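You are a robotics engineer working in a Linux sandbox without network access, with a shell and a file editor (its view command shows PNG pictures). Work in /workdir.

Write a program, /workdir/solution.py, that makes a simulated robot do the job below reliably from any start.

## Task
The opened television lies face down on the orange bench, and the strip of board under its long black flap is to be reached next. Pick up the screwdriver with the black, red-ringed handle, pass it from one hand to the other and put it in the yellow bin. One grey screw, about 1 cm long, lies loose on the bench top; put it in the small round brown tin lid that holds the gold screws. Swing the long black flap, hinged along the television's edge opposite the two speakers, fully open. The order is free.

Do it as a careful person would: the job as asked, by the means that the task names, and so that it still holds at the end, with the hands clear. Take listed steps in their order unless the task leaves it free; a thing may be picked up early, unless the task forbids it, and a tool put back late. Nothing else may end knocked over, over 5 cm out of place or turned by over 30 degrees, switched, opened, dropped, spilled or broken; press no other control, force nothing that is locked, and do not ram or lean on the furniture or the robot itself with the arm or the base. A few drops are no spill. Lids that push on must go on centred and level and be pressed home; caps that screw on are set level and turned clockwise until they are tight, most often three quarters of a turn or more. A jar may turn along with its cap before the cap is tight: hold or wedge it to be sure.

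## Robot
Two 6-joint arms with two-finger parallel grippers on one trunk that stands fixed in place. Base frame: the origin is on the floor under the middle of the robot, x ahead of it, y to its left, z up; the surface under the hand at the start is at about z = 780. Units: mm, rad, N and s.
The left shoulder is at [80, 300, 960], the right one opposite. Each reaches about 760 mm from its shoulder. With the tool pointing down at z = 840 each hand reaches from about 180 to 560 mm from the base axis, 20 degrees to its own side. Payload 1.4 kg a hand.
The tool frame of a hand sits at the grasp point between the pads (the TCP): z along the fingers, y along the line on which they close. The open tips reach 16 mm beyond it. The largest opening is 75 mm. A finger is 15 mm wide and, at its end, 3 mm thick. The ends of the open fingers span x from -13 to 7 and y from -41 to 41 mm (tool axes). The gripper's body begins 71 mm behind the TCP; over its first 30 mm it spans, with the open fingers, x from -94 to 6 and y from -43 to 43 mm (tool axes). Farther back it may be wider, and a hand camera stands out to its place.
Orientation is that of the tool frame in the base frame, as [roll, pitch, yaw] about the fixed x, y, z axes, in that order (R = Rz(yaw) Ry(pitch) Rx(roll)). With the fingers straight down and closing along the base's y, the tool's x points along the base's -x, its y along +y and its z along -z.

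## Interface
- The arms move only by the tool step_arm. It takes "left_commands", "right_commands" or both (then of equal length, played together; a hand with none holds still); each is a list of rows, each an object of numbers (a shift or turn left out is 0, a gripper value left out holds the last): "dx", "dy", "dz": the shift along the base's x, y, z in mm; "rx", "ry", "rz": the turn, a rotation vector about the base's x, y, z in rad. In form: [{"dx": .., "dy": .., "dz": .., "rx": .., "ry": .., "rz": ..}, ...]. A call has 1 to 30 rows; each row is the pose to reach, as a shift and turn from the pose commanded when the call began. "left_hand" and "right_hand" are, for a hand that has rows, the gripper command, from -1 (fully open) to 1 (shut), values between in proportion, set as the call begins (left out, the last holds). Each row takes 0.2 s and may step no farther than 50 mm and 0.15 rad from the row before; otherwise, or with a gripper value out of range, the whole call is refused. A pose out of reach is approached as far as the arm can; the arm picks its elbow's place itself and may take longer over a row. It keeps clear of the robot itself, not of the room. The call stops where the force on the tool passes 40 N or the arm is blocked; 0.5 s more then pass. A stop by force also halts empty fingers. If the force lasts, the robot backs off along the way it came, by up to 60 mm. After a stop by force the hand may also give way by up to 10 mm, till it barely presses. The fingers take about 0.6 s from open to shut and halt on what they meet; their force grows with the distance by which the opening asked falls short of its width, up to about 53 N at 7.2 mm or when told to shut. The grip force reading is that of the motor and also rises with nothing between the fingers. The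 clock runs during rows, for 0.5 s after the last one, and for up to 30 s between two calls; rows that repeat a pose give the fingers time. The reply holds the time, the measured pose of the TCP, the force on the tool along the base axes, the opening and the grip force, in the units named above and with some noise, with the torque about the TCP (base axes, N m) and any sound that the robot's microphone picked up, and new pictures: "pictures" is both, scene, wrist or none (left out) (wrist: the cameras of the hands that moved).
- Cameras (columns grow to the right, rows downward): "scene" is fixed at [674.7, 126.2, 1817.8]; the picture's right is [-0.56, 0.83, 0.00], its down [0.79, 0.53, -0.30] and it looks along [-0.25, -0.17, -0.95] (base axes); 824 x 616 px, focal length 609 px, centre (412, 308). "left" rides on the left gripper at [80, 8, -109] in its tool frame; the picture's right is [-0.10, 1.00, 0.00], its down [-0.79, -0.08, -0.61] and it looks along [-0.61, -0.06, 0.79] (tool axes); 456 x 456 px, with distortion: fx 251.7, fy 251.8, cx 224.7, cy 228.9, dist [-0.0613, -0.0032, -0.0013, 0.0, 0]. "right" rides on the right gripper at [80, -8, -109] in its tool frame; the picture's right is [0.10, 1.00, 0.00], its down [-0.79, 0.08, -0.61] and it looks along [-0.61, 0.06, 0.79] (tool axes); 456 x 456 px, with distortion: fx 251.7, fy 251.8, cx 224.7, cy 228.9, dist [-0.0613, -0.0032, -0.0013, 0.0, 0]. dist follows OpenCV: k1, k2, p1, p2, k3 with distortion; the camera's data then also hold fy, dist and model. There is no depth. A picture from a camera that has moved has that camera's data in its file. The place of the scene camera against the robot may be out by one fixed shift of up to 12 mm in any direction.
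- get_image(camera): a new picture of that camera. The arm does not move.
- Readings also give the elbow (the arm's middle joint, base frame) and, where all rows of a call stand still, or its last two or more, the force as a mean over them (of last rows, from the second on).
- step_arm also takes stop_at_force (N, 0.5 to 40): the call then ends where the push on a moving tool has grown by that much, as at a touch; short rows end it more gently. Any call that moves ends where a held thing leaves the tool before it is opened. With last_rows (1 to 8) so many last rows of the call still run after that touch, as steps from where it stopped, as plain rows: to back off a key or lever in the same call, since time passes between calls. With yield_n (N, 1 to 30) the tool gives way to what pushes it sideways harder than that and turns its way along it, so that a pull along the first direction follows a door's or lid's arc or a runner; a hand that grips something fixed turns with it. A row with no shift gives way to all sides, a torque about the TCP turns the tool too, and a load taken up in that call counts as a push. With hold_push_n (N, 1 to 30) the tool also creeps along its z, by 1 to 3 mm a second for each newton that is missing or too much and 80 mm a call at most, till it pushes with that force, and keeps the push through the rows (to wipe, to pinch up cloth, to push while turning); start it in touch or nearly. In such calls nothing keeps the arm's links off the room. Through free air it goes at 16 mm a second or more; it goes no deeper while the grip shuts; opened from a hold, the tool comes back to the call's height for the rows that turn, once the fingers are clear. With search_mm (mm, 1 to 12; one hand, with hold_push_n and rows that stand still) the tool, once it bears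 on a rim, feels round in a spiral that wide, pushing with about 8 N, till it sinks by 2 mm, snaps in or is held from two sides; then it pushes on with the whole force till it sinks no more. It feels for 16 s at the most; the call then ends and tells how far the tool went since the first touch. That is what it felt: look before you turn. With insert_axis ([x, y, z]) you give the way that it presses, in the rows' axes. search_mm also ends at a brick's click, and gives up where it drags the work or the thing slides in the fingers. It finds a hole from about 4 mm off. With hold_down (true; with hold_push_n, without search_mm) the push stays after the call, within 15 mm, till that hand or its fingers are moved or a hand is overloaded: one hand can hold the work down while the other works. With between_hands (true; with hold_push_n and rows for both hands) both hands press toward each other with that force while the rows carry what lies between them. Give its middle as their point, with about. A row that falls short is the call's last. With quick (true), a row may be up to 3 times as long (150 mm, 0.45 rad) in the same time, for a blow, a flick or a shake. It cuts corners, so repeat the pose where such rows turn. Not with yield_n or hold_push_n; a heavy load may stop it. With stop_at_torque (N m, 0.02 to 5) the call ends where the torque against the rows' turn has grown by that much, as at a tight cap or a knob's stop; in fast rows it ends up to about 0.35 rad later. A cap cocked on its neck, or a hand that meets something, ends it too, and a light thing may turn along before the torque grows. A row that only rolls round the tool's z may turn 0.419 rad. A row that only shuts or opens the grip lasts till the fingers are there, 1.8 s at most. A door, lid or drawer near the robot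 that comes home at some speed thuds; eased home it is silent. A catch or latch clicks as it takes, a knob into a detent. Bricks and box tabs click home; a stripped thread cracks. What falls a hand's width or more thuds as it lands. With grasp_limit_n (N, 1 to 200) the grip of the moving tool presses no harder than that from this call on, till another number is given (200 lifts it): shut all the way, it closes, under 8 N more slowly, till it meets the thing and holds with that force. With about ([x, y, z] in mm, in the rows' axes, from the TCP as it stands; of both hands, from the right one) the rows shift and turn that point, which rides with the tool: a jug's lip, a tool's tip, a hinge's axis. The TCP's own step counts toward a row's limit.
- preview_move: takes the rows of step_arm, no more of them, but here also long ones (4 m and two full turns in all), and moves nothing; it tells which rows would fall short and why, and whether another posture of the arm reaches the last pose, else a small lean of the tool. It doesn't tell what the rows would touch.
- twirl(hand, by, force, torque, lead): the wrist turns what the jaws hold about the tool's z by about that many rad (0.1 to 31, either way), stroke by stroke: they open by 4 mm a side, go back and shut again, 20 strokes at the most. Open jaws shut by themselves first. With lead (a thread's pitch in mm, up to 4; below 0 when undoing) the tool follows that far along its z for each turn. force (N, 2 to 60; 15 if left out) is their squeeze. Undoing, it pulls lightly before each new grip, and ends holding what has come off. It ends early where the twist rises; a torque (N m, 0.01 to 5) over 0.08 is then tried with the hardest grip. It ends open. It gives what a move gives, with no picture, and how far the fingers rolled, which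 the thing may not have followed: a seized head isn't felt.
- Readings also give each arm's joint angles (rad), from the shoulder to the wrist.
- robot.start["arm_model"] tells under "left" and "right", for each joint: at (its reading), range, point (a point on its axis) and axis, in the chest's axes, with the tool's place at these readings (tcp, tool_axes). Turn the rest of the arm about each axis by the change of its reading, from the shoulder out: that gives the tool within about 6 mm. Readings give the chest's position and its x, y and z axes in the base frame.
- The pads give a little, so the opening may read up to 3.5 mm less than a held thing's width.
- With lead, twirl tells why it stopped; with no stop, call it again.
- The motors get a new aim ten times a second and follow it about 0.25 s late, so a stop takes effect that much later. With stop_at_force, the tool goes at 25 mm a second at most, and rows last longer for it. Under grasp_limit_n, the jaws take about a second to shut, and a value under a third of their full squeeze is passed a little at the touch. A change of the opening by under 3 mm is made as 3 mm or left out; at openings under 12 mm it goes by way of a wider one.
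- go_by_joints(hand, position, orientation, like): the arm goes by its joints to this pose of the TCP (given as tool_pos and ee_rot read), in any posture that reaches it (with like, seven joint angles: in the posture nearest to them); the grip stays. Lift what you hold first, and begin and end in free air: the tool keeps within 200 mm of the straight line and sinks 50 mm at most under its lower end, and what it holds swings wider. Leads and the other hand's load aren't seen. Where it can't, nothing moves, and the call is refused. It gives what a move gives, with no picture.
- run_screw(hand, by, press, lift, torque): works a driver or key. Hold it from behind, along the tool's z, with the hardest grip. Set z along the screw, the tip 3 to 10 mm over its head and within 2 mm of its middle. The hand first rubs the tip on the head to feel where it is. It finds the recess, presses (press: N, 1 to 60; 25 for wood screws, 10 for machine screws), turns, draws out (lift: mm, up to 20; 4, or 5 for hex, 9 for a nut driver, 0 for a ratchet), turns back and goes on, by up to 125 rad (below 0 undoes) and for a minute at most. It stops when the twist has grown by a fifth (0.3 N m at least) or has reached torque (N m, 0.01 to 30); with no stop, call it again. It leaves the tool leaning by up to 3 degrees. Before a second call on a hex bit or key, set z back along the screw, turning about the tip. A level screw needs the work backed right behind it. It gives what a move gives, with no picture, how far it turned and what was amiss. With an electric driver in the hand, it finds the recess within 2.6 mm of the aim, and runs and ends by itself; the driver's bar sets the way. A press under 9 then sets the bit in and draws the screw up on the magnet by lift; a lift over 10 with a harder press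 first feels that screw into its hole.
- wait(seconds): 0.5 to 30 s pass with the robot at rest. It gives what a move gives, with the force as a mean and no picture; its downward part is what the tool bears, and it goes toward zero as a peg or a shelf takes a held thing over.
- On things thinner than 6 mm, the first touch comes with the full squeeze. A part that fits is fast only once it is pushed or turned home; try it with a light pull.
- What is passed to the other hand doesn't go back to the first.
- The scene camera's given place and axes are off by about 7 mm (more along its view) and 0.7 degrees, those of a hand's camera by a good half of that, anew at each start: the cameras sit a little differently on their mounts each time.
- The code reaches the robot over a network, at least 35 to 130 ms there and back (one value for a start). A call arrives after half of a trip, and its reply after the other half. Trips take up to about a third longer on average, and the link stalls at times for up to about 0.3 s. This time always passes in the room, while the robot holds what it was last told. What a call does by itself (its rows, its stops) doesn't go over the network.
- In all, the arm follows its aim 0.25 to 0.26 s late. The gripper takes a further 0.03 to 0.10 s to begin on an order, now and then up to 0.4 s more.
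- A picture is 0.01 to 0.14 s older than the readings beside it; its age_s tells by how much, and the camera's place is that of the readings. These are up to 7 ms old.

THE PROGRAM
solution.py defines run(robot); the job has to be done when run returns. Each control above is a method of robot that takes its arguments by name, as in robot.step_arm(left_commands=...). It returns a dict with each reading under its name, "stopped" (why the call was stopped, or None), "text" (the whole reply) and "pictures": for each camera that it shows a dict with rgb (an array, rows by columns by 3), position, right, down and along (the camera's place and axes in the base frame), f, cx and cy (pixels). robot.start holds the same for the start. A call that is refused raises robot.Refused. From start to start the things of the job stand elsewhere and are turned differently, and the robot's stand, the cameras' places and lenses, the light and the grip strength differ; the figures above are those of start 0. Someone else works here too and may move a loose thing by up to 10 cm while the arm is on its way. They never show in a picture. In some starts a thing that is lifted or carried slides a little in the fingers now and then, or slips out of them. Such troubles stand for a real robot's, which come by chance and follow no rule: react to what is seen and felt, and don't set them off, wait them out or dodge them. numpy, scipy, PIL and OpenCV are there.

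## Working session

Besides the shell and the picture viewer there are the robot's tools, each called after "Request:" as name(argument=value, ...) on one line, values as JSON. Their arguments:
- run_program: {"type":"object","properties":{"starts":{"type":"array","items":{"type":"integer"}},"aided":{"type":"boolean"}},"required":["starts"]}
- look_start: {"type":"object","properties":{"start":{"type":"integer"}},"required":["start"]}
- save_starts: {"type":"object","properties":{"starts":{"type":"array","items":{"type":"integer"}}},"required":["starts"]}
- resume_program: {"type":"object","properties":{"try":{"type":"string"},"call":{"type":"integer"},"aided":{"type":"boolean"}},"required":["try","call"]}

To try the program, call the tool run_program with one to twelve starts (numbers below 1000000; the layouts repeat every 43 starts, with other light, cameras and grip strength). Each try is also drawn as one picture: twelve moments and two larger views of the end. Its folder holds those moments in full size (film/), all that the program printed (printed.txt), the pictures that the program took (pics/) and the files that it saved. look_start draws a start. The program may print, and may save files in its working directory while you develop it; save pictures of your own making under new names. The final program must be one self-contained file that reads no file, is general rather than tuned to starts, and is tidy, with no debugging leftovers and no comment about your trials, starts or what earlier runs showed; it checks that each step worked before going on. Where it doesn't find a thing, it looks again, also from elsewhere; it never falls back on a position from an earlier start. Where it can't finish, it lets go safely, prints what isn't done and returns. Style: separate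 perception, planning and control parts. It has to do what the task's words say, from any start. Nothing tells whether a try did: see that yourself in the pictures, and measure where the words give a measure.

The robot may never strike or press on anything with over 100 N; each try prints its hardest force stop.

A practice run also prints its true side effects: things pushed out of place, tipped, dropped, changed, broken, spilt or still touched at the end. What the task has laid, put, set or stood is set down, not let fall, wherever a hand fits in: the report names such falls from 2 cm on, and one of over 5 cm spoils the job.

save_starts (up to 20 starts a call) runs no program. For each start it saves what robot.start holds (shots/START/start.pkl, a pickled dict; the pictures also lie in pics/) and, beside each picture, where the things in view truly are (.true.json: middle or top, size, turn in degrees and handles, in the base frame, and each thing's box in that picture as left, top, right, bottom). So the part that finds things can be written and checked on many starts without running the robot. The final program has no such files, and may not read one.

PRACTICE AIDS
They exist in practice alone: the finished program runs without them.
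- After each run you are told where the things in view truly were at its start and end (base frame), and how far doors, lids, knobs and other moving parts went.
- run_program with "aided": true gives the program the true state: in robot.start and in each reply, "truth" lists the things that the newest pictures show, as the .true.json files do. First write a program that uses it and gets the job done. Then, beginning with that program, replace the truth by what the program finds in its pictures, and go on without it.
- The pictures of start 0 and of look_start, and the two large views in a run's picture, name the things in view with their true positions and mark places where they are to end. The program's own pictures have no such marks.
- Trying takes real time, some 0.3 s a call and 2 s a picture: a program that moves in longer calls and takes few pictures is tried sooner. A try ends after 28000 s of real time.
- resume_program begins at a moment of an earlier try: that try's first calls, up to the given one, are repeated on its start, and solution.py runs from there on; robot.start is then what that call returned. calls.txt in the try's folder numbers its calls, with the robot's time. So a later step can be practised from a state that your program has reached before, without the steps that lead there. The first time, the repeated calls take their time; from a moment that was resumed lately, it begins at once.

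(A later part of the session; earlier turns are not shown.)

```bash
cd /workdir && cat src/f_job.py
```

```text
# =================================================================================================
# The job
# =================================================================================================

def note(*words):
    print(*words)


class Step:
    """A part of the job. Each attempt goes on from whatever state the last one left."""

    UNDONE: str
    ATTEMPTS = 8
    MOVED = 12.0                # a thing found this far from its known place has been moved

    def __init__(self, rig, layout):
        self.rig, self.layout = rig, layout
        self.left, self.right = rig.arms
        self.failures = 0

    def attempt(self):
        raise NotImplementedError

    def run(self):
        """Whether the step got done. The hands end empty either way."""
        while self.failures < self.ATTEMPTS:
            if succeeds(self.attempt):
                return True
            self.failures += 1
            succeeds(self.recover)
        for arm in self.rig.arms:
            if arm.holding:
                succeeds(self.let_go, arm)
        return False

    def recover(self):
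        for arm in self.rig.arms:
            if not arm.holding:
                if arm.shut:
                    arm.grip(15)
                self.rise(arm)

    def resting_pose(self, arm, place):
        """The tool pose in which the load lies on the surface at `place`."""
        return Pose.of_tip(place, hand_axes(arm.chain.azimuth(place)))

    def let_go(self, arm):
        """Sets the load down on a free spot."""
        pose = self.resting_pose(arm, self.layout.free_spot())
        self.travel(arm, pose.shifted(15 * UP))
        arm.touch_down(30)
        arm.grip(arm.opening + 12)
        self.rise(arm)

    def rise(self, arm, height=SAFE_Z):
        if arm.pose.tip[2] < height - 6:
            arm.move(arm.pose.at_height(height), 90)

    def travel(self, arm, goal, height=SAFE_Z):
        self.rise(arm, height)
        arm.move(goal.at_height(max(height, goal.tip[2])))
        if goal.tip[2] < height - 1:
            arm.move(goal, 90)

    def hover(self, arm, point, turn=0.0, height=SAFE_Z):
        """Takes a picture with the fingers above `point`."""
        self.travel(arm, hover_pose(arm, np.array([*point[:2], height]), turn * DEG))
        return arm.look()

    def park(self, arm):
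        side = 1 if arm is self.left else -1
        pose = Pose(np.array([260.0, side * 470, 990]), hand_axes(side * 40 * DEG))
        if np.linalg.norm(arm.pose.p - pose.p) > 30:
            self.travel(arm, pose)

    def bench_row(self, depth):
        """Points to hover over, along the bare part of the bench, `depth` mm behind its front."""
        return [(self.rig.map.front + depth, y) for y in (-40, -140, -240, -340)]

    def fresh_angle(self):
        """A turn of the hand that differs from attempt to attempt, to see things from elsewhere."""
        return (0, 35, -35)[self.failures % 3]

    def looks(self, arm, points):
        """Views one after the other: the scene camera's, then the hand's from above the points."""
        yield self.rig.look()
        for point in points:
            yield self.hover(arm, point, self.fresh_angle())

    def update_bin(self, view):
        pose = Bin().find(view, self.layout.bin)
        if pose is not None:
            self.layout.bin = pose
        return pose is not None

    def update_lid(self, view):
        place = Lid.find(view)
        if place is not None:
            self.layout.lid = place
        return place is not None

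    def seek(self, update, name):
        """Looks over the bench till `update` has found its thing."""
        points = self.bench_row(100) + self.bench_row(230)[::-1]
        if not any(map(update, self.looks(self.right, points))):
            raise Trouble(f"the {name} is nowhere to be seen")

    def check_bin_stays(self):
        before = self.layout.bin
        self.update_bin(self.rig.look())
        if np.linalg.norm(self.layout.bin.p - before.p) > self.MOVED:
            raise Trouble("the bin has been moved")


def succeeds(action, *arguments):
    try:
        action(*arguments)
    except (Trouble, np.linalg.LinAlgError, cv2.error) as trouble:
        print(f"Trouble: {trouble}")
        return False
    return True


class Survey(Step):
    """Ties both hands' cameras to the map and finds the large things."""

    UNDONE = "the bench could not be surveyed, so nothing is done"
    ATTEMPTS = 3
    SPOTS = {"left": [(450, 250, 0), (450, 120, 45), (560, 200, -15), (470, 50, 60)],
             "right": [(490, -40, -10), (420, -20, 15), (520, -120, 25), (430, -100, -35)]}

    def attempt(self):
        for arm in self.rig.arms:
            self.park(arm)
        scene = self.rig.look()
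        for arm in self.rig.arms:
            if arm.side not in self.rig.map.calibrated:
                for x, y, turn in self.SPOTS[arm.side]:
                    self.hover(arm, (x, y), turn, SAFE_Z + 20)
                self.rig.map.calibrate(arm.side)
                self.park(arm)
        scene = self.rig.map.add_scene(scene)
        self.layout.flap = Flap().find(scene) or self.seek_flap(scene)
        if not self.update_bin(scene):
            self.seek(self.update_bin, "bin")
        self.update_lid(scene)
        note('layout', self.layout.flap.p, self.layout.bin.p, self.layout.lid, self.left.error / DEG, self.right.error / DEG)

    def seek_flap(self, scene):
        views = [self.hover(self.left, (610, y), self.fresh_angle(), SAFE_Z + 90) for y in (170, 370)]
        self.park(self.left)
        views.append(scene)
        sighting = Flap().fit(views, [guess for view in views for guess in Flap().guesses(view)])
        if sighting.clarity < Flap.LEAST_CLARITY / 2:
            raise Trouble("the flap is nowhere to be seen")
        return sighting.pose


class ScrewStep(Step):
    UNDONE = "the grey screw is not in the tin lid"
    ATTEMPTS = 10
    OPENING, RELEASE = 20, 10
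    CARRY_Z = BENCH_Z + 28

    def __init__(self, rig, layout):
        super().__init__(rig, layout)
        self.arm = self.right
        self.misses = []                # where the fingers have shut on nothing
        self.was_held = False

    def attempt(self):
        if self.layout.lid is None:
            self.seek(self.update_lid, "lid")
        if not self.arm.holding:
            if self.was_held and self.is_in_lid():
                return
            self.pick(self.search())
        self.put()
        if not self.is_in_lid():
            raise Trouble("the screw is not seen in the lid")

    def search(self):
        """The likeliest speck on the bench."""
        area, views, best = Area(self.rig.map.front, 720, -540, 80, 1.0), [], None
        for order, depth in ((1, 50), (-1, 160), (1, 260)):
            views += [self.hover(self.arm, point, self.fresh_angle())
                      for point in self.bench_row(depth)[::order]]
            if len(views) > 4:
                scene = self.rig.look()
                self.update_bin(scene)
                self.update_lid(scene)
                specks = Screw.specks(views + [scene], area, [self.layout.bin.apply(Bin.corners)],
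                                      self.layout.on_open_bench)
                specks.sort(key=self.promise, reverse=True)
                note('specks', *[f"{s.place.round()} s{s.strength:.3f} v{s.views} b{s.bare:.2f} {self.promise(s):.3f};" for s in specks[:4]])
                best = max(specks, key=self.promise, default=None)
                if best and self.promise(best) > Speck.SURE:
                    break
        if best is None:
            raise Trouble("the screw is nowhere to be seen")
        return best

    def promise(self, speck):
        misses = sum(np.linalg.norm((speck.place - miss)[:2]) < 6 for miss in self.misses)
        return speck.merit * 0.4 ** misses

    def pick(self, speck):
        arm, layout = self.arm, self.layout
        place = np.array([*speck.place[:2], BENCH_Z + Screw.HEAD_HEIGHT])
        grasp = best_pose(arm, pinch_options(arm, place - UP, self.OPENING, 4), Body(self.OPENING),
                          layout.blocks(), layout.bin_walls())
        note('grasp', grasp.tip, grasp.R[:, 2], grasp.yaw / DEG, Body(self.OPENING).clearance(grasp, layout.blocks()))
        arm.grip(self.OPENING)
        self.travel(arm, grasp.at_height(SAFE_Z))
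        self.check_bin_stays()
        arm.move(grasp.shifted(50 * UP), 90)
        for height, reach in ((22, 8), (10, 5)):
            seen, strength = Screw.spot(arm.look(), place, reach)
            note('aim', arm.pose.tip, seen, round(strength, 3))
            if strength < 0.3 * speck.strength:
                self.misses.append(place)
                raise Trouble("the screw is not where it was seen")
            grasp, place = grasp.shifted(seen - place), seen
            arm.move(grasp.shifted(height * UP), 60)
        if not arm.touch_down(20, grasp.tip):
            raise Trouble("the fingers did not find the bench")
        note('in tool', arm.pose.local(place), 'lowest', arm.pose.tip[2] + Body(self.OPENING).lowest(arm.pose.R))
        arm.look(register=False)
        arm.grip(0)
        note('opening', arm.opening)
        if not (arm.holding and arm.opening < Screw.LENGTH):
            self.misses.append(place)
            arm.grip(self.OPENING)
            raise Trouble("the fingers shut beside the screw")
        self.was_held = True
        arm.move(arm.pose.shifted(22 * UP), 40, learn=False)

    def put(self):
        arm, layout = self.arm, self.layout
        self.update_bin(self.rig.look())
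        body, options = Body(self.RELEASE), pinch_options(arm, layout.lid + 4 * UP, self.RELEASE, 4)
        release = best_pose(arm, options, body, layout.blocks(with_lid=False), layout.bin_walls())
        height = travel_height(body, arm.pose, release, layout.blocks(), self.CARRY_Z)
        note('release', release.tip, release.R[:, 2], release.yaw / DEG, height)
        self.travel(arm, release.at_height(height), height)
        self.check_bin_stays()
        for rise in (22, 13):
            if not arm.holding:
                raise Trouble("the screw has slipped out")
            expected, layout.lid = layout.lid, None
            if not self.update_lid(arm.look()) or np.linalg.norm(layout.lid - expected) > 2 * self.MOVED:
                raise Trouble("the lid is not where it was seen")
            note('lid', layout.lid, Lid.last, arm.opening)
            release = release.shifted(layout.lid - expected)
            arm.move(release.shifted(rise * UP), 50)
        arm.touch_down(18, release.tip)
        note('at', arm.pose.tip - release.tip)
        arm.look(register=False)
        if not arm.holding or arm.pose.tip[2] > release.tip[2] + Lid.HEIGHT:
            raise Trouble("the screw did not get down into the lid")
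        arm.grip(self.RELEASE)
        arm.move(arm.pose.shifted(45 * UP), 50)

    def is_in_lid(self):
        for turn in (None, 30, -30):
            if turn is None and np.linalg.norm(self.arm.pose.tip - self.layout.lid) < 70:
                view = self.arm.look()
            else:
                view = self.hover(self.arm, self.layout.lid, turn or 0)
            if self.update_lid(view):
                strength = Lid.greyness(view, self.layout.lid)
                note('grey in lid', round(strength, 3))
                if strength > Lid.LEAST_GREYNESS:
                    return True
        return False


class ScrewdriverStep(Step):
    """The left hand picks it up by one end of its handle, and the right hand takes the other."""

    UNDONE = "the screwdriver is not in the yellow bin"
    OPENING, TAKING, RELEASE = 34, 42, 28
    BUTT, WAIST, NECK = 16, 44, 72      # places to hold it, from its butt
    LYING = [10, 10, 3, 10, 3]          # how far its pose may be off (see Screwdriver.fit)
    HELD = [8, 1.5, 5, 1.5, 15]
    OFFERED = [8, 8, 8, 4, 4]

    def __init__(self, rig, layout):
        super().__init__(rig, layout)
        self.held = None                # its pose in the frame of the tool that holds it
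        self.passed = False

    def attempt(self):
        if not (self.left.holding or self.right.holding):
            arm = self.right if self.passed else self.left
            pose = self.locate(arm)
            if self.passed and self.is_in_bin(pose):
                return
            self.pick(arm, pose)
        if self.left.holding:
            self.hand_over()
        self.put()
        pose = self.spot(self.right.look())
        if pose is None or not self.is_in_bin(pose):
            raise Trouble("the screwdriver is not seen in the bin")

    def is_in_bin(self, pose):
        note('lies', self.layout.bin.local(pose.apply([[0, 0, 0], [Screwdriver.LENGTH, 0, 0]])).ravel())
        return self.layout.in_bin(pose.apply([[5, 0, 0], [Screwdriver.HANDLE, 0, 0]])).all()

    def spot(self, view):
        """Its pose, if this view shows it lying on the television or on the bench."""
        for floor in (Layout.TELEVISION_TOP, BENCH_Z):
            pose = Screwdriver.find(view, floor + Screwdriver.RADIUS)
            if pose is not None:
                middle = pose.apply(self.WAIST * X_AXIS)
                ray = middle - view.pose.p
                rise = self.layout.floor_at(middle) + Screwdriver.RADIUS - middle[2]
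                return pose.shifted(ray * rise / ray[2])
        return None

    def locate(self, arm):
        """Its pose as the hand's camera sees it."""
        for other in self.rig.arms:
            self.park(other)
        scene = self.rig.look()
        self.update_bin(scene)
        self.update_lid(scene)
        rough = self.spot(scene)
        points = [rough.apply(self.WAIST * X_AXIS) + 20 * X_AXIS] if rough else []
        points += [self.layout.flap.apply([across, -220, 0]) for across in (-220, -110)]
        if arm is self.right:
            points += [self.layout.bin.p] + self.bench_row(100) + self.bench_row(230)[::-1]
        for point in points:
            pose = self.spot(self.hover(arm, point, self.fresh_angle()))
            if pose is not None:
                return pose
        raise Trouble("the screwdriver is nowhere to be seen")

    def hold(self, arm, held):
        self.held = held
        arm.load = [held.apply(piece) for piece in Screwdriver.PIECES]

    def clasp(self, arm, pose):
        """Shuts the fingers on the handle, which comes to lie midway between them."""
        held = arm.pose.inverse() @ pose
        arm.grip(0)
        note('  clasp', held.p, arm.opening)
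        if not Screwdriver.RADIUS < arm.opening < 2.5 * Screwdriver.RADIUS:
            arm.grip(self.TAKING)
            raise Trouble("the fingers missed the screwdriver's handle")
        self.hold(arm, Screwdriver.pose(held.p * [1, 0, 1], held.R[:, 0] * [1, 0, 1]))

    def inspect(self, arm):
        """Looks how it sits in the fingers."""
        seen = Screwdriver.track(arm.look(register=False).from_tool(), self.held, self.HELD)
        note('  inspect', arm.opening, self.held.p, seen and (seen.p, seen.R[:, 0] * 57.3, Screwdriver.last))
        if not arm.holding:
            raise Trouble("the screwdriver has slipped out")
        self.hold(arm, seen or self.held)

    def pick(self, arm, pose):
        stations = {1: self.NECK, -1: self.WAIST} if self.passed else {1: self.BUTT, -1: self.NECK}
        grasp = best_pose(arm, handle_options(arm, pose, stations), Body(self.OPENING),
                          self.layout.blocks())
        note('sd', pose.p, pose.yaw / DEG, 'grasp', grasp.tip, grasp.R[:, 2], grasp.yaw / DEG)
        arm.grip(self.OPENING)
        self.travel(arm, grasp.at_height(SAFE_Z))
        views = []
        for rise in (35, 10):
            views.append(arm.look())
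            seen = Screwdriver.track(views[-1], pose, self.LYING)
            if seen is None or np.linalg.norm(seen.p - pose.p) > self.MOVED:
                raise Trouble("the screwdriver is not where it was seen")
            seen = Screwdriver.fit(views, seen, self.LYING)
            note('  seen', seen.p, seen.yaw / DEG, seen.R[2, 0] / DEG)
            grasp, pose = seen @ pose.inverse() @ grasp, seen
            arm.move(grasp.shifted(rise * UP), 60)
        arm.creep(grasp.tip, -UP, 3)
        note('  at', arm.pose.tip - grasp.tip)
        if arm.pose.tip[2] > grasp.tip[2] + 4:
            raise Trouble("the fingers did not get down beside the screwdriver")
        self.clasp(arm, pose)
        arm.move(arm.pose.shifted(30 * UP), 50)
        self.inspect(arm)

    def hand_over(self):
        giver, taker = self.left, self.right
        if not taker.holding:
            station = self.NECK if self.held.R[0, 0] > 0 else self.BUTT
            plan = Handover.plan(giver, taker, self.layout, self.held, station)
            height = travel_height(Body(giver.opening, giver.load), giver.pose, plan.giver,
                                   self.layout.blocks(), plan.giver.tip[2])
            note('handover', plan.giver.tip, plan.giver.R[:, 2], plan.taker_axes[:, 2], height)
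            self.travel(giver, plan.giver, height)
            self.inspect(giver)
            try:
                self.take(station, plan.taker_axes)
            except Trouble:
                self.back_off(taker)
                self.park(taker)
                raise
        self.passed = True
        giver.grip(self.OPENING)
        self.back_off(giver)
        self.park(giver)

    def take(self, station, axes):
        giver, taker = self.left, self.right
        pose = giver.pose @ self.held
        taker.grip(self.TAKING)
        self.travel(taker, handle_grasp(pose, station, axes, -55))
        for beyond in (-18, 8, 9):
            seen = Screwdriver.track(taker.look(register=False), pose, self.OFFERED)
            note('  offered', pose.p, seen and (seen.p - pose.p, seen.R[:, 0] * 57.3, Screwdriver.last))
            if seen is None or not giver.holding:
                raise Trouble("the right hand does not see the screwdriver in the left")
            pose = seen
            taker.settle(handle_grasp(pose, station, axes, beyond), 2.5)
        self.clasp(taker, pose)

    def back_off(self, arm):
        arm.move(arm.pose.shifted(-60 * arm.pose.R[:, 2]), 60)

    def plan_release(self):
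        arm, layout = self.right, self.layout
        body = Body(self.RELEASE, arm.load)
        release = best_pose(arm, bin_options(arm, layout.bin, self.held), body, layout.blocks())
        note('release', release.tip, release.R[:, 2], release.yaw / DEG, body.clearance(release, layout.blocks()))
        return release, max(BENCH_Z + Bin.HEIGHT + 20 - body.lowest(release.R), arm.pose.tip[2])

    def put(self):
        arm, layout = self.right, self.layout
        self.inspect(arm)
        self.update_bin(self.rig.look())
        release, height = self.plan_release()
        self.travel(arm, release.at_height(height), height)
        self.inspect(arm)
        expected, view = layout.bin, arm.look()
        sighting = Bin().fit([view, self.rig.look()], [expected])
        note('bin', expected.p, expected.yaw / DEG, sighting.pose.p, sighting.pose.yaw / DEG, sighting.clarity, sighting.seen)
        if sighting.clarity < Bin.LEAST_CLARITY or np.linalg.norm(sighting.pose.p - expected.p) > self.MOVED:
            self.seek(self.update_bin, "bin")
            raise Trouble("the bin is not where it was seen")
        layout.bin = sighting.pose
        release, height = self.plan_release()
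        arm.move(release.at_height(height), 60)
        arm.move(release.shifted(12 * UP), 60)
        arm.touch_down(24)
        note('set down', arm.pose.tip - release.tip, (arm.pose @ self.held).p)
        if not arm.holding or arm.pose.tip[2] > release.tip[2] + 15:
            raise Trouble("the screwdriver did not get down into the bin")
        arm.grip(self.RELEASE)
        self.rise(arm)

    def resting_pose(self, arm, place):
        return holding_level(self.held, self.WAIST, place + Screwdriver.RADIUS * UP,
                             hand_axes(arm.chain.azimuth(place)))


class FlapStep(Step):
    """The left hand lies on its side; its lower fingertip slips under the flap and sweeps it round."""

    UNDONE = "the flap is not fully open"
    ATTEMPTS = 4
    OPENING = 24
    STATION = 50                        # along the hinge, clear of the ribbon cable
    RADIUS = 22
    BACK = Layout.TELEVISION_TOP - Flap.HINGE_Z
    ENTRIES = (7.5, 6.0, 9.0, 7.5)      # heights over the television's back, one for each attempt

    def __init__(self, rig, layout):
        super().__init__(rig, layout)
        self.arm = self.left
        self.level = 0.0                # how much higher the television is than it was seen
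        self.touched = False

    def attempt(self):
        if not self.touched:
            self.locate()
        self.feel_level()
        try:
            self.slip_under()
            self.sweep()
        finally:
            self.withdraw()
        if not Flap.is_open([self.hover(self.arm, self.layout.flap.apply([15, 0, 0]))], self.layout.flap):
            raise Trouble("the flap is not seen open")

    def locate(self):
        for arm in self.rig.arms:
            self.park(arm)
        scene = self.rig.look()
        rough = Flap().find(scene, self.layout.flap) or self.layout.flap
        views = [self.hover(self.arm, rough.apply([-30, along, 0])) for along in (-90, 110)]
        sighting = Flap().fit(views + [scene], [rough])
        note('flap', self.layout.flap.p, rough.p, '->', sighting.pose.p, sighting.pose.yaw / DEG, sighting.clarity, sighting.seen)
        self.layout.flap = sighting.pose

    def hook(self, across, height):
        """The tool pose with the lower fingertip at this place beside the hinge."""
        flap = self.layout.flap
        axes = hand_axes(flap.yaw - 90 * DEG, 0, 45 * DEG)
        fingertip = flap.apply([across, self.STATION, height + self.level])
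        return Pose.of_tip(fingertip + axes[:, 1] * (self.OPENING / 2 + 1.2), axes)

    def fingertip(self):
        """Where the lower fingertip is, in the flap's axes, from its place on the hinge."""
        return (self.arm.pose.tip - self.hook(0, 0).tip) @ self.layout.flap.R

    def feel_level(self):
        arm = self.arm
        arm.grip(self.OPENING)
        self.travel(arm, self.hook(-58, self.BACK + 30))
        arm.look()
        arm.move(self.hook(-58, self.BACK + 12), 40)
        if not arm.touch_down(22):
            raise Trouble("the finger did not find the television's back")
        arm.look()
        excess = self.fingertip()[2] - 1 - self.BACK
        note('level', excess, self.fingertip())
        if abs(excess) > 6:
            raise Trouble("the finger stopped short of the television's back")
        self.level += excess

    def slip_under(self):
        arm, outward = self.arm, self.layout.flap.R[:, 0]
        height = self.BACK + self.ENTRIES[self.failures]
        arm.move(self.hook(-54, height), 40)
        arm.creep(self.hook(-40, height).tip, outward, 4)
        arm.look()
        note('in', self.fingertip(), arm.force)
        if not arm.creep(self.hook(-self.RADIUS, height).tip, outward, 3):
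            raise Trouble("the finger did not get under the flap")

    def sweep(self):
        """Goes round the hinge, then straight down till the flap's stop holds the finger back."""
        self.touched, angle, stalls, track = True, -np.inf, 0, []
        for _ in range(40):
            x, _, z = now = self.fingertip()
            before, angle = angle, np.arctan2(z, -x)
            stalls = stalls + 1 if angle - before < 2 * DEG else 0
            track.append(f"{angle / DEG:.0f}/{np.hypot(x, z):.0f}")
            if angle > Flap.OPEN - 11 * DEG and stalls >= 2:
                note('arc', *track)
                return
            if angle > Flap.OPEN + 25 * DEG or stalls > 7:
                break
            ahead = Flap.across(angle + 13 * DEG, self.RADIUS + 3 * ramp(angle / DEG, 50, 110))
            self.arm.nudge(self.layout.flap.R @ (ahead - now) if angle < 120 * DEG else -3 * UP)
        note('arc', *track)
        raise Trouble("the finger did not meet the flap's stop")

    def withdraw(self):
        self.arm.move(self.arm.pose.shifted(-30 * self.arm.pose.R[:, 2]), 40, learn=False)
        self.rise(self.arm)


def run(robot):
    rig, layout = Rig(robot), Layout()
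    survey = Survey(rig, layout)
    undone = [survey]
    if survey.run():
        steps = [kind(rig, layout) for kind in (ScrewStep, ScrewdriverStep, FlapStep)]
        undone = [step for step in steps if not step.run()]
    for arm in rig.arms:
        succeeds(survey.park, arm)
    for step in undone:
        print(f"Not done: {step.UNDONE}.")
    if not undone:
        print("Done.")
```

```bash
cd /workdir && cat src/a_geometry.py src/d_planning.py
```

```text
"""Television bench job for a two-armed robot.

The grey screw goes into the tin lid, the screwdriver goes from the left hand to the right and
into the yellow bin, and the television's flap is swung open.

The arms' readings are some degrees off, so each picture is registered to a map of the bench.
That gives the true pose of the hand that took it, and every grasp is steered by such pictures.

Parts: geometry, perception, planning, control, job. Units: mm, rad, N.
"""
from copy import copy
from dataclasses import dataclass, field, replace
from itertools import combinations, permutations, product

import cv2
import numpy as np
from scipy import ndimage, optimize, sparse
from scipy.spatial import cKDTree
from scipy.spatial.transform import Rotation

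# =================================================================================================
# Geometry
# =================================================================================================

DEG = np.pi / 180
X_AXIS, Y_AXIS, UP = np.eye(3)
BENCH_Z = 780.0
SAFE_Z = BENCH_Z + 105                  # fingertips this high pass over everything
FULL_OPENING = 75.0
TIP = np.array([0.0, 0.0, 16.0])        # middle of the fingers' ends, in the tool frame
TIP_HALF_WIDTH = 6.5


def unit(vector):
    return np.asarray(vector, float) / np.linalg.norm(vector)


def rotation(vector):
    return cv2.Rodrigues(np.asarray(vector, float))[0]


def rotation_vector(matrix):
    return cv2.Rodrigues(matrix)[0].ravel()


def heading(yaw):
    return np.array([np.cos(yaw), np.sin(yaw), 0.0])


def yaw_of(vector):
    return float(np.arctan2(vector[1], vector[0]))


def wrapped(angle):
    return (angle + np.pi) % (2 * np.pi) - np.pi


def grid(*axes):
    """All combinations of the given coordinates, one point a row."""
    return np.stack(np.meshgrid(*axes, indexing="ij"), -1).reshape(-1, len(axes)).astype(float)


def hand_axes(yaw, lean=0.0, tilt=0.0):
    """Tool axes of a hand that points down, with its camera on the side away from `yaw`.

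    The fingers lean towards `yaw` by `lean` and to the left of it by `tilt`.
    """
    return (rotation(UP * yaw) @ rotation(X_AXIS * tilt) @ rotation(-Y_AXIS * lean)
            @ np.diag([-1.0, 1.0, -1.0]))


@dataclass(frozen=True)
class Pose:
    p: np.ndarray
    R: np.ndarray

    @staticmethod
    def flat(position, yaw):
        return Pose(np.array(position, float), rotation(UP * yaw))

    @staticmethod
    def of_tip(tip, axes):
        """The tool pose that has the fingers' ends at `tip`."""
        return Pose(tip - axes @ TIP, axes)

    def __matmul__(self, other):
        return Pose(self.apply(other.p), self.R @ other.R)

    def apply(self, points):
        return np.asarray(points, float) @ self.R.T + self.p

    def local(self, points):
        return (np.asarray(points, float) - self.p) @ self.R

    def inverse(self):
        return Pose(-self.p @ self.R, self.R.T)

    def shifted(self, shift):
        return Pose(self.p + shift, self.R)

    def at_height(self, z):
        """The same pose with the fingers' ends at this height."""
        return self.shifted((z - self.tip[2]) * UP)

    def towards(self, other, share):
        turn = rotation_vector(other.R @ self.R.T)
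        return Pose(self.p + share * (other.p - self.p), rotation(share * turn) @ self.R)

    @property
    def tip(self):
        return self.apply(TIP)

    @property
    def yaw(self):
        return yaw_of(self.R[:, 0])


class Chain:
    """Kinematics of one arm."""

    JOINTS = [0, 1, 3, 4, 5, 6]
    LIMIT_MARGIN = 0.05
    LEAST_ELBOW_BEND = 0.45
    TURN_WEIGHT = 200.0

    def __init__(self, start, side):
        model = start["arm_model"][side]
        chest = Pose(np.array(start["chest position"]), np.array(start["chest axes"]).T)
        self.home = np.array(model["at"])[self.JOINTS]
        low, high = np.array(model["range"])[self.JOINTS].T
        self.low, self.high = low + self.LIMIT_MARGIN, high - self.LIMIT_MARGIN
        self.low[2] = self.LEAST_ELBOW_BEND
        self.points = chest.apply(np.array(model["point"])[self.JOINTS])
        self.axes = np.array([unit(chest.R @ a) for a in np.array(model["axis"])[self.JOINTS]])
        axes = Rotation.from_matrix(chest.R @ np.array(model["tool_axes"]).T).as_matrix()
        self.tool = Pose(chest.apply(model["tcp"]), axes)

    def _links(self, q):
        link, axes, points = Pose(np.zeros(3), np.eye(3)), [], []
        for axis, point, angle in zip(self.axes, self.points, q - self.home):
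            axes.append(link.R @ axis)
            points.append(link.apply(point))
            turn = rotation(axis * angle)
            link = link @ Pose(point - turn @ point, turn)
        return link @ self.tool, np.array(axes), np.array(points)

    def pose(self, q):
        return self._links(q)[0]

    def jacobian(self, q, point=None):
        """Shift of `point` (else of the TCP) and turn of the tool for each joint."""
        tool, axes, points = self._links(q)
        arms = (tool.p if point is None else point) - points
        return np.vstack([np.cross(axes, arms).T, axes.T])

    def distance(self, a, b):
        """The length of the way between two postures, with turns counted as arcs."""
        start, end = self.pose(a), self.pose(b)
        turn = max(np.linalg.norm(rotation_vector(end.R @ start.R.T)), abs(b - a).max())
        return max(np.linalg.norm(end.p - start.p), 260 * turn)

    def azimuth(self, point):
        """The direction in which the arm reaches out to `point`."""
        return yaw_of(np.asarray(point) - self.points[0])

    def solve(self, goal, seed=None, error=0.0):
        """Joint readings for the tool pose `goal`, or None; true angles = readings + error."""
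        q = np.array(self.home if seed is None else seed)
        weights = np.repeat([1.0, self.TURN_WEIGHT], 3)
        for _ in range(40):
            tool = self.pose(q + error)
            miss = weights * np.r_[goal.p - tool.p, rotation_vector(goal.R @ tool.R.T)]
            if np.linalg.norm(miss) < 0.02:
                return q
            J = weights[:, None] * self.jacobian(q + error)
            step = np.linalg.solve(J.T @ J + 20 * np.eye(6), J.T @ miss)
            step *= min(1.0, 0.4 / np.abs(step).max())
            q, before = np.clip(q + step, self.low, self.high), q
            if np.abs(q - before).max() < 1e-5:
                break
        return None

    def slack(self, q):
        """How far the tightest joint is from its limit."""
        return float(np.minimum(q - self.low, self.high - q).min())


# Sections of a finger from its end to its root: tool z, least and greatest tool x, thickness.
FINGER_END = [[16, -6, 6.5, 2.4], [-13, -28, 4.9, 9.4]]
FINGER_SECTIONS = [[16, -6.5, 6.5, 2.5], [-13, -35, 5.5, 9.5], [-31, -55, 6.5, 17],
                   [-43, -75, 6.5, 25], [-49, -98, 6.5, 26], [-66, -98, 6.5, 27]]


def finger_piece(sections, side, opening):
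    return np.vstack([grid([back, front], side * (opening / 2 + np.array([0, thickness])), [z])
                      for z, back, front, thickness in sections])


def hand_pieces(opening):
    """Corners of the convex pieces of a hand, in the tool frame: fingers, body, motor."""
    pieces = [finger_piece(pair, side, opening)
              for side in (-1, 1) for pair in zip(FINGER_SECTIONS, FINGER_SECTIONS[1:])]
    half_span = opening / 2 + 27
    return pieces + [grid([-98, 6], [-half_span, half_span], [-70, -58]),
                     grid([-96, 6], [-46, 46], [-88, -66]),
                     grid([-96, -14], [-30, 30], [-140, -88])]


# =================================================================================================
# Planning
# =================================================================================================

@dataclass(frozen=True)
class Block:
    """An upright box that reaches down without end; its pose is the middle of its top."""
    pose: Pose
    half_length: float
    half_width: float

    @staticmethod
    def on(frame, x, y, top, half_length, half_width):
        middle = frame.apply([x, y, 0])
        return Block(Pose(np.array([*middle[:2], top]), frame.R), half_length, half_width)

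    def distance(self, points):
        local = self.pose.local(points)
        beyond = np.c_[abs(local[:, :2]) - [self.half_length, self.half_width], local[:, 2]]
        return np.linalg.norm(np.maximum(beyond, 0), axis=1) + np.minimum(beyond.max(1), 0)


class Layout:
    """Where the things were last seen, and the room that they take."""

    TELEVISION_TOP = BENCH_Z + 19

    def __init__(self):
        self.flap = self.bin = self.lid = None

    def television(self):
        """Its back, its main board and the row of speakers."""
        if self.flap is None:
            return []
        return [Block.on(self.flap, -172, 0, self.TELEVISION_TOP, 178, 276),
                Block.on(self.flap, -198, -48, BENCH_Z + 46, 90, 96),
                Block.on(self.flap, -318, 0, BENCH_Z + 40, 20, 185)]

    def bin_walls(self):
        if self.bin is None:
            return []
        length, width, wall = Bin.HALF_LENGTH, Bin.HALF_WIDTH, Bin.WALL / 2
        top = BENCH_Z + Bin.HEIGHT
        return [block for side in (-1, 1)
                for block in (Block.on(self.bin, side * (length - wall), 0, top, wall, width),
                              Block.on(self.bin, 0, side * (width - wall), top, length, wall))]

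    def blocks(self, with_lid=True):
        bench = Block(Pose.flat([0, 0, BENCH_Z], 0), np.inf, np.inf)
        blocks = [bench] + self.television() + self.bin_walls()
        if with_lid and self.lid is not None:
            blocks += [Block.on(Pose.flat(self.lid, yaw), 0, 0, BENCH_Z + Lid.HEIGHT,
                                Lid.RADIUS, Lid.RADIUS / 2) for yaw in np.arange(3) * 60 * DEG]
        return blocks

    def floor_at(self, point):
        """The height of the surface under a point: the television's back, or the bench."""
        on_top = any(block.distance([[*point[:2], BENCH_Z]])[0] < 0 for block in self.television())
        return self.TELEVISION_TOP if on_top else BENCH_Z

    def in_bin(self, points):
        local = abs(self.bin.local(points))
        return (local[..., 0] < Bin.HALF_LENGTH) & (local[..., 1] < Bin.HALF_WIDTH)

    def on_open_bench(self, points):
        """Which points lie to the right of the television, and neither in the lid nor the bin."""
        clear = (self.flap.local(points)[..., 1] < -277) & ~self.in_bin(points)
        return clear & (np.linalg.norm((points - self.lid)[..., :2], axis=-1) > Lid.RADIUS + 2)

    def free_spot(self):
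        """A place that both hands reach: the bare corner of the television's back."""
        return self.flap.apply([-220, -215, self.TELEVISION_TOP - Flap.HINGE_Z])


def spread_over(pieces, spacing=7.0):
    """Points all over convex pieces, their corners among them."""
    points = []
    for corners in pieces:
        for a, b in combinations(corners, 2):
            points.append(np.linspace(a, b, int(np.linalg.norm(b - a) / spacing) + 2))
    points = np.vstack(pieces + points)
    return points[np.unique(np.round(points / spacing), axis=0, return_index=True)[1]]


class Body:
    """A hand with its camera, its wrist and its load, as points in the tool frame."""

    CAMERA = np.array([80.0, 0, -109])
    FIXED = [grid([70, 104], [-26, 26], [-136, -102]), grid([0, 80], [-12, 12], [-150, -125]),
             np.vstack([circle(65, z, 8) - 44 * X_AXIS for z in (-200, -150)])]
    NEAR_TIP = 35

    def __init__(self, opening, load=()):
        hand, held = spread_over(hand_pieces(opening) + self.FIXED), [np.zeros((0, 3))]
        if load:
            held = [spread_over(list(load))]
        self.points = np.vstack([hand] + held)
        from_tip = np.linalg.norm(self.points - TIP, axis=1)
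        self.upper = (from_tip > self.NEAR_TIP + opening / 2) & (np.arange(len(from_tip)) < len(hand))
        self.doubt = 0.03 * from_tip

    def lowest(self, axes):
        """Height of the lowest point over the middle of the fingers' ends."""
        return float(((self.points - TIP) @ axes[2]).min())

    def clearance(self, pose, blocks, may_land=True):
        """The least gap to the blocks; the fingers and the load may land on those beneath them."""
        points = pose.apply(self.points)
        bottom, gaps = points[:, 2].min(), []
        for block in blocks:
            beneath = may_land and block.pose.p[2] < bottom + 3
            chosen = self.upper if beneath else slice(None)
            gaps.append((block.distance(points[chosen]) - self.doubt[chosen]).min())
        return min(gaps)

    def sight(self, pose, blocks):
        """By how much the camera's line of sight to the fingers' ends passes the blocks."""
        line = pose.apply(np.linspace(TIP, self.CAMERA, 40)[3:])
        return min((block.distance(line).min() for block in blocks), default=np.inf)


def best_pose(arm, options, body, blocks, screens=(), least_gap=2.0):
    """Of (cost, pose) options the cheapest one that is clear, in reach and not behind `screens`."""
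    rated = []
    for cost, pose in options:
        gap = body.clearance(pose, blocks)
        if gap > least_gap:
            hidden = body.sight(pose, screens) < 6
            rated.append((cost + max(18 - gap, 0) ** 2 / 40 + 8 * hidden, pose))
    for _, pose in sorted(rated, key=lambda option: option[0]):
        if arm.reaches(pose) and arm.reaches(pose.at_height(SAFE_Z)):
            return pose
    raise Trouble(f"the {arm.side} hand has no clear way to {np.round(options[0][1].tip)}")


def hover_pose(arm, tip, turn):
    """A pose that looks down from `tip`, turned by `turn` if the arm can, and as upright as it can."""
    for share, lean in product((1, 0), range(0, 55, 5)):
        pose = Pose.of_tip(tip, hand_axes(arm.chain.azimuth(tip) + share * turn, lean * DEG))
        if arm.reaches(pose):
            return pose
    return Pose.of_tip(tip - 60 * heading(arm.chain.azimuth(tip)), pose.R)


def pinch_options(arm, point, opening, depth):
    """Hand poses with `point` between the pads and the fingers' lowest corner `depth` under it."""
    azimuth, options = arm.chain.azimuth(point), []
    corners = grid([-TIP_HALF_WIDTH, TIP_HALF_WIDTH], [-opening / 2, opening / 2], [0])
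    for turn, lean, tilt in product(range(-105, 106, 15), range(-20, 41, 10), range(-20, 21, 10)):
        axes = hand_axes(azimuth + turn * DEG, lean * DEG, tilt * DEG)
        height = -depth - (corners @ axes[2]).min()
        behind = axes[:, 2] * height / axes[2, 2]
        cost = (turn / 90) ** 2 + (lean / 20) ** 2 + (tilt / 10) ** 2
        options.append((cost, Pose.of_tip(point + behind, axes)))
    return options


def handle_grasp(screwdriver, station, axes, beyond=6.5):
    """The pose that has the handle between the pads, `station` mm from its butt."""
    return Pose.of_tip(screwdriver.apply(station * X_AXIS) + beyond * axes[:, 2], axes)


def handle_options(arm, screwdriver, stations):
    """Grasps of a lying screwdriver; `stations` has one for each way round that the hand can be."""
    options = []
    for (way, station), lean, tilt in product(stations.items(), range(-10, 31, 10), range(-30, 31, 10)):
        yaw = yaw_of(-way * screwdriver.R[:, 0])
        turn = wrapped(yaw - arm.chain.azimuth(screwdriver.p)) / DEG
        cost = (turn / 90) ** 2 + (lean / 12) ** 2 + (tilt / 15) ** 2 + 3 * (way < 0)
        axes = hand_axes(yaw, lean * DEG, tilt * DEG)
        options.append((cost, handle_grasp(screwdriver, station, axes, 6.5 - abs(tilt) / 5)))
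    return options


def holding_level(held, station, point, axes):
    """The tool pose for a held screwdriver with its `station` at `point`.

    `axes` are those of a hand that would hold it squarely across its fingers.
    """
    along = held.R[:, 0] * np.sign(held.R[0, 0])
    across = unit(Y_AXIS - along * along[1])
    tool = axes @ np.array([along, across, np.cross(along, across)])
    return Pose(point - tool @ held.apply(station * X_AXIS), tool)


def bin_options(arm, bin, held):
    """Tool poses that lay a held screwdriver on the floor of the bin."""
    options = []
    for half_turn, skew, shift, pitch, tilt in product((0, 180), (-20, 0, 20), (-12, 0, 12),
                                                       (-8, 0, 8), (-10, 0, 10)):
        yaw = bin.yaw + (half_turn + skew) * DEG
        turn = wrapped(yaw - arm.chain.azimuth(bin.p)) / DEG
        point = bin.apply([shift, 0, Bin.WALL + Screwdriver.RADIUS + abs(pitch)])
        pose = holding_level(held, Screwdriver.LENGTH / 2, point, hand_axes(yaw, pitch * DEG, tilt * DEG))
        options.append(((turn / 90) ** 2 + abs(skew) / 20 + abs(shift) / 24 + abs(pitch) / 3
                        + abs(tilt) / 10, pose))
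    return options


@dataclass(frozen=True)
class Handover:
    """Both hands hold the handle from above, each tilted to its own side, at its two ends."""
    giver: Pose
    taker_axes: np.ndarray

    TILT, TAKER_LEAN = 55 * DEG, 25 * DEG
    HEIGHT = BENCH_Z + 68

    @classmethod
    def plan(cls, giver, taker, layout, held, station):
        """Over the bare part of the television, low and as far from its edge as the arms allow."""
        body, blocks = Body(giver.opening, giver.load), layout.blocks()
        middle = layout.flap.apply([-200, -215, 0])
        for back, pitch, rise in product(range(0, 160, 20), (0, 10), (0, 20, 40)):
            point = np.array([middle[0] - back, middle[1], cls.HEIGHT + rise])
            giver_axes, taker_axes = (rotation(-Y_AXIS * pitch * DEG) @ hand_axes(0, 0, side * cls.TILT)
                                      for side in (-1, 1))
            pose = holding_level(held, Screwdriver.HANDLE / 2, point, giver_axes)
            taker_axes = taker_axes @ rotation(-Y_AXIS * cls.TAKER_LEAN)
            grasp = handle_grasp(pose @ held, station, taker_axes)
            if (giver.reaches(pose) and taker.reaches(grasp)
                    and body.clearance(pose, blocks, may_land=False) > 12
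                    and Body(FULL_OPENING / 2).clearance(grasp, blocks, may_land=False) > 12):
                return cls(pose, taker_axes)
        raise Trouble("the hands have no clear place to meet")


def travel_height(body, start, goal, blocks, least):
    """The lowest height of the fingers' ends, from `least` up, at which the way between is clear."""
    way = [start.towards(goal, share) for share in np.linspace(0, 1, 12)]
    for height in np.arange(least, SAFE_Z, 10):
        if all(body.clearance(pose.at_height(height), blocks, may_land=False) > 10 for pose in way):
            return height
    return SAFE_Z
```

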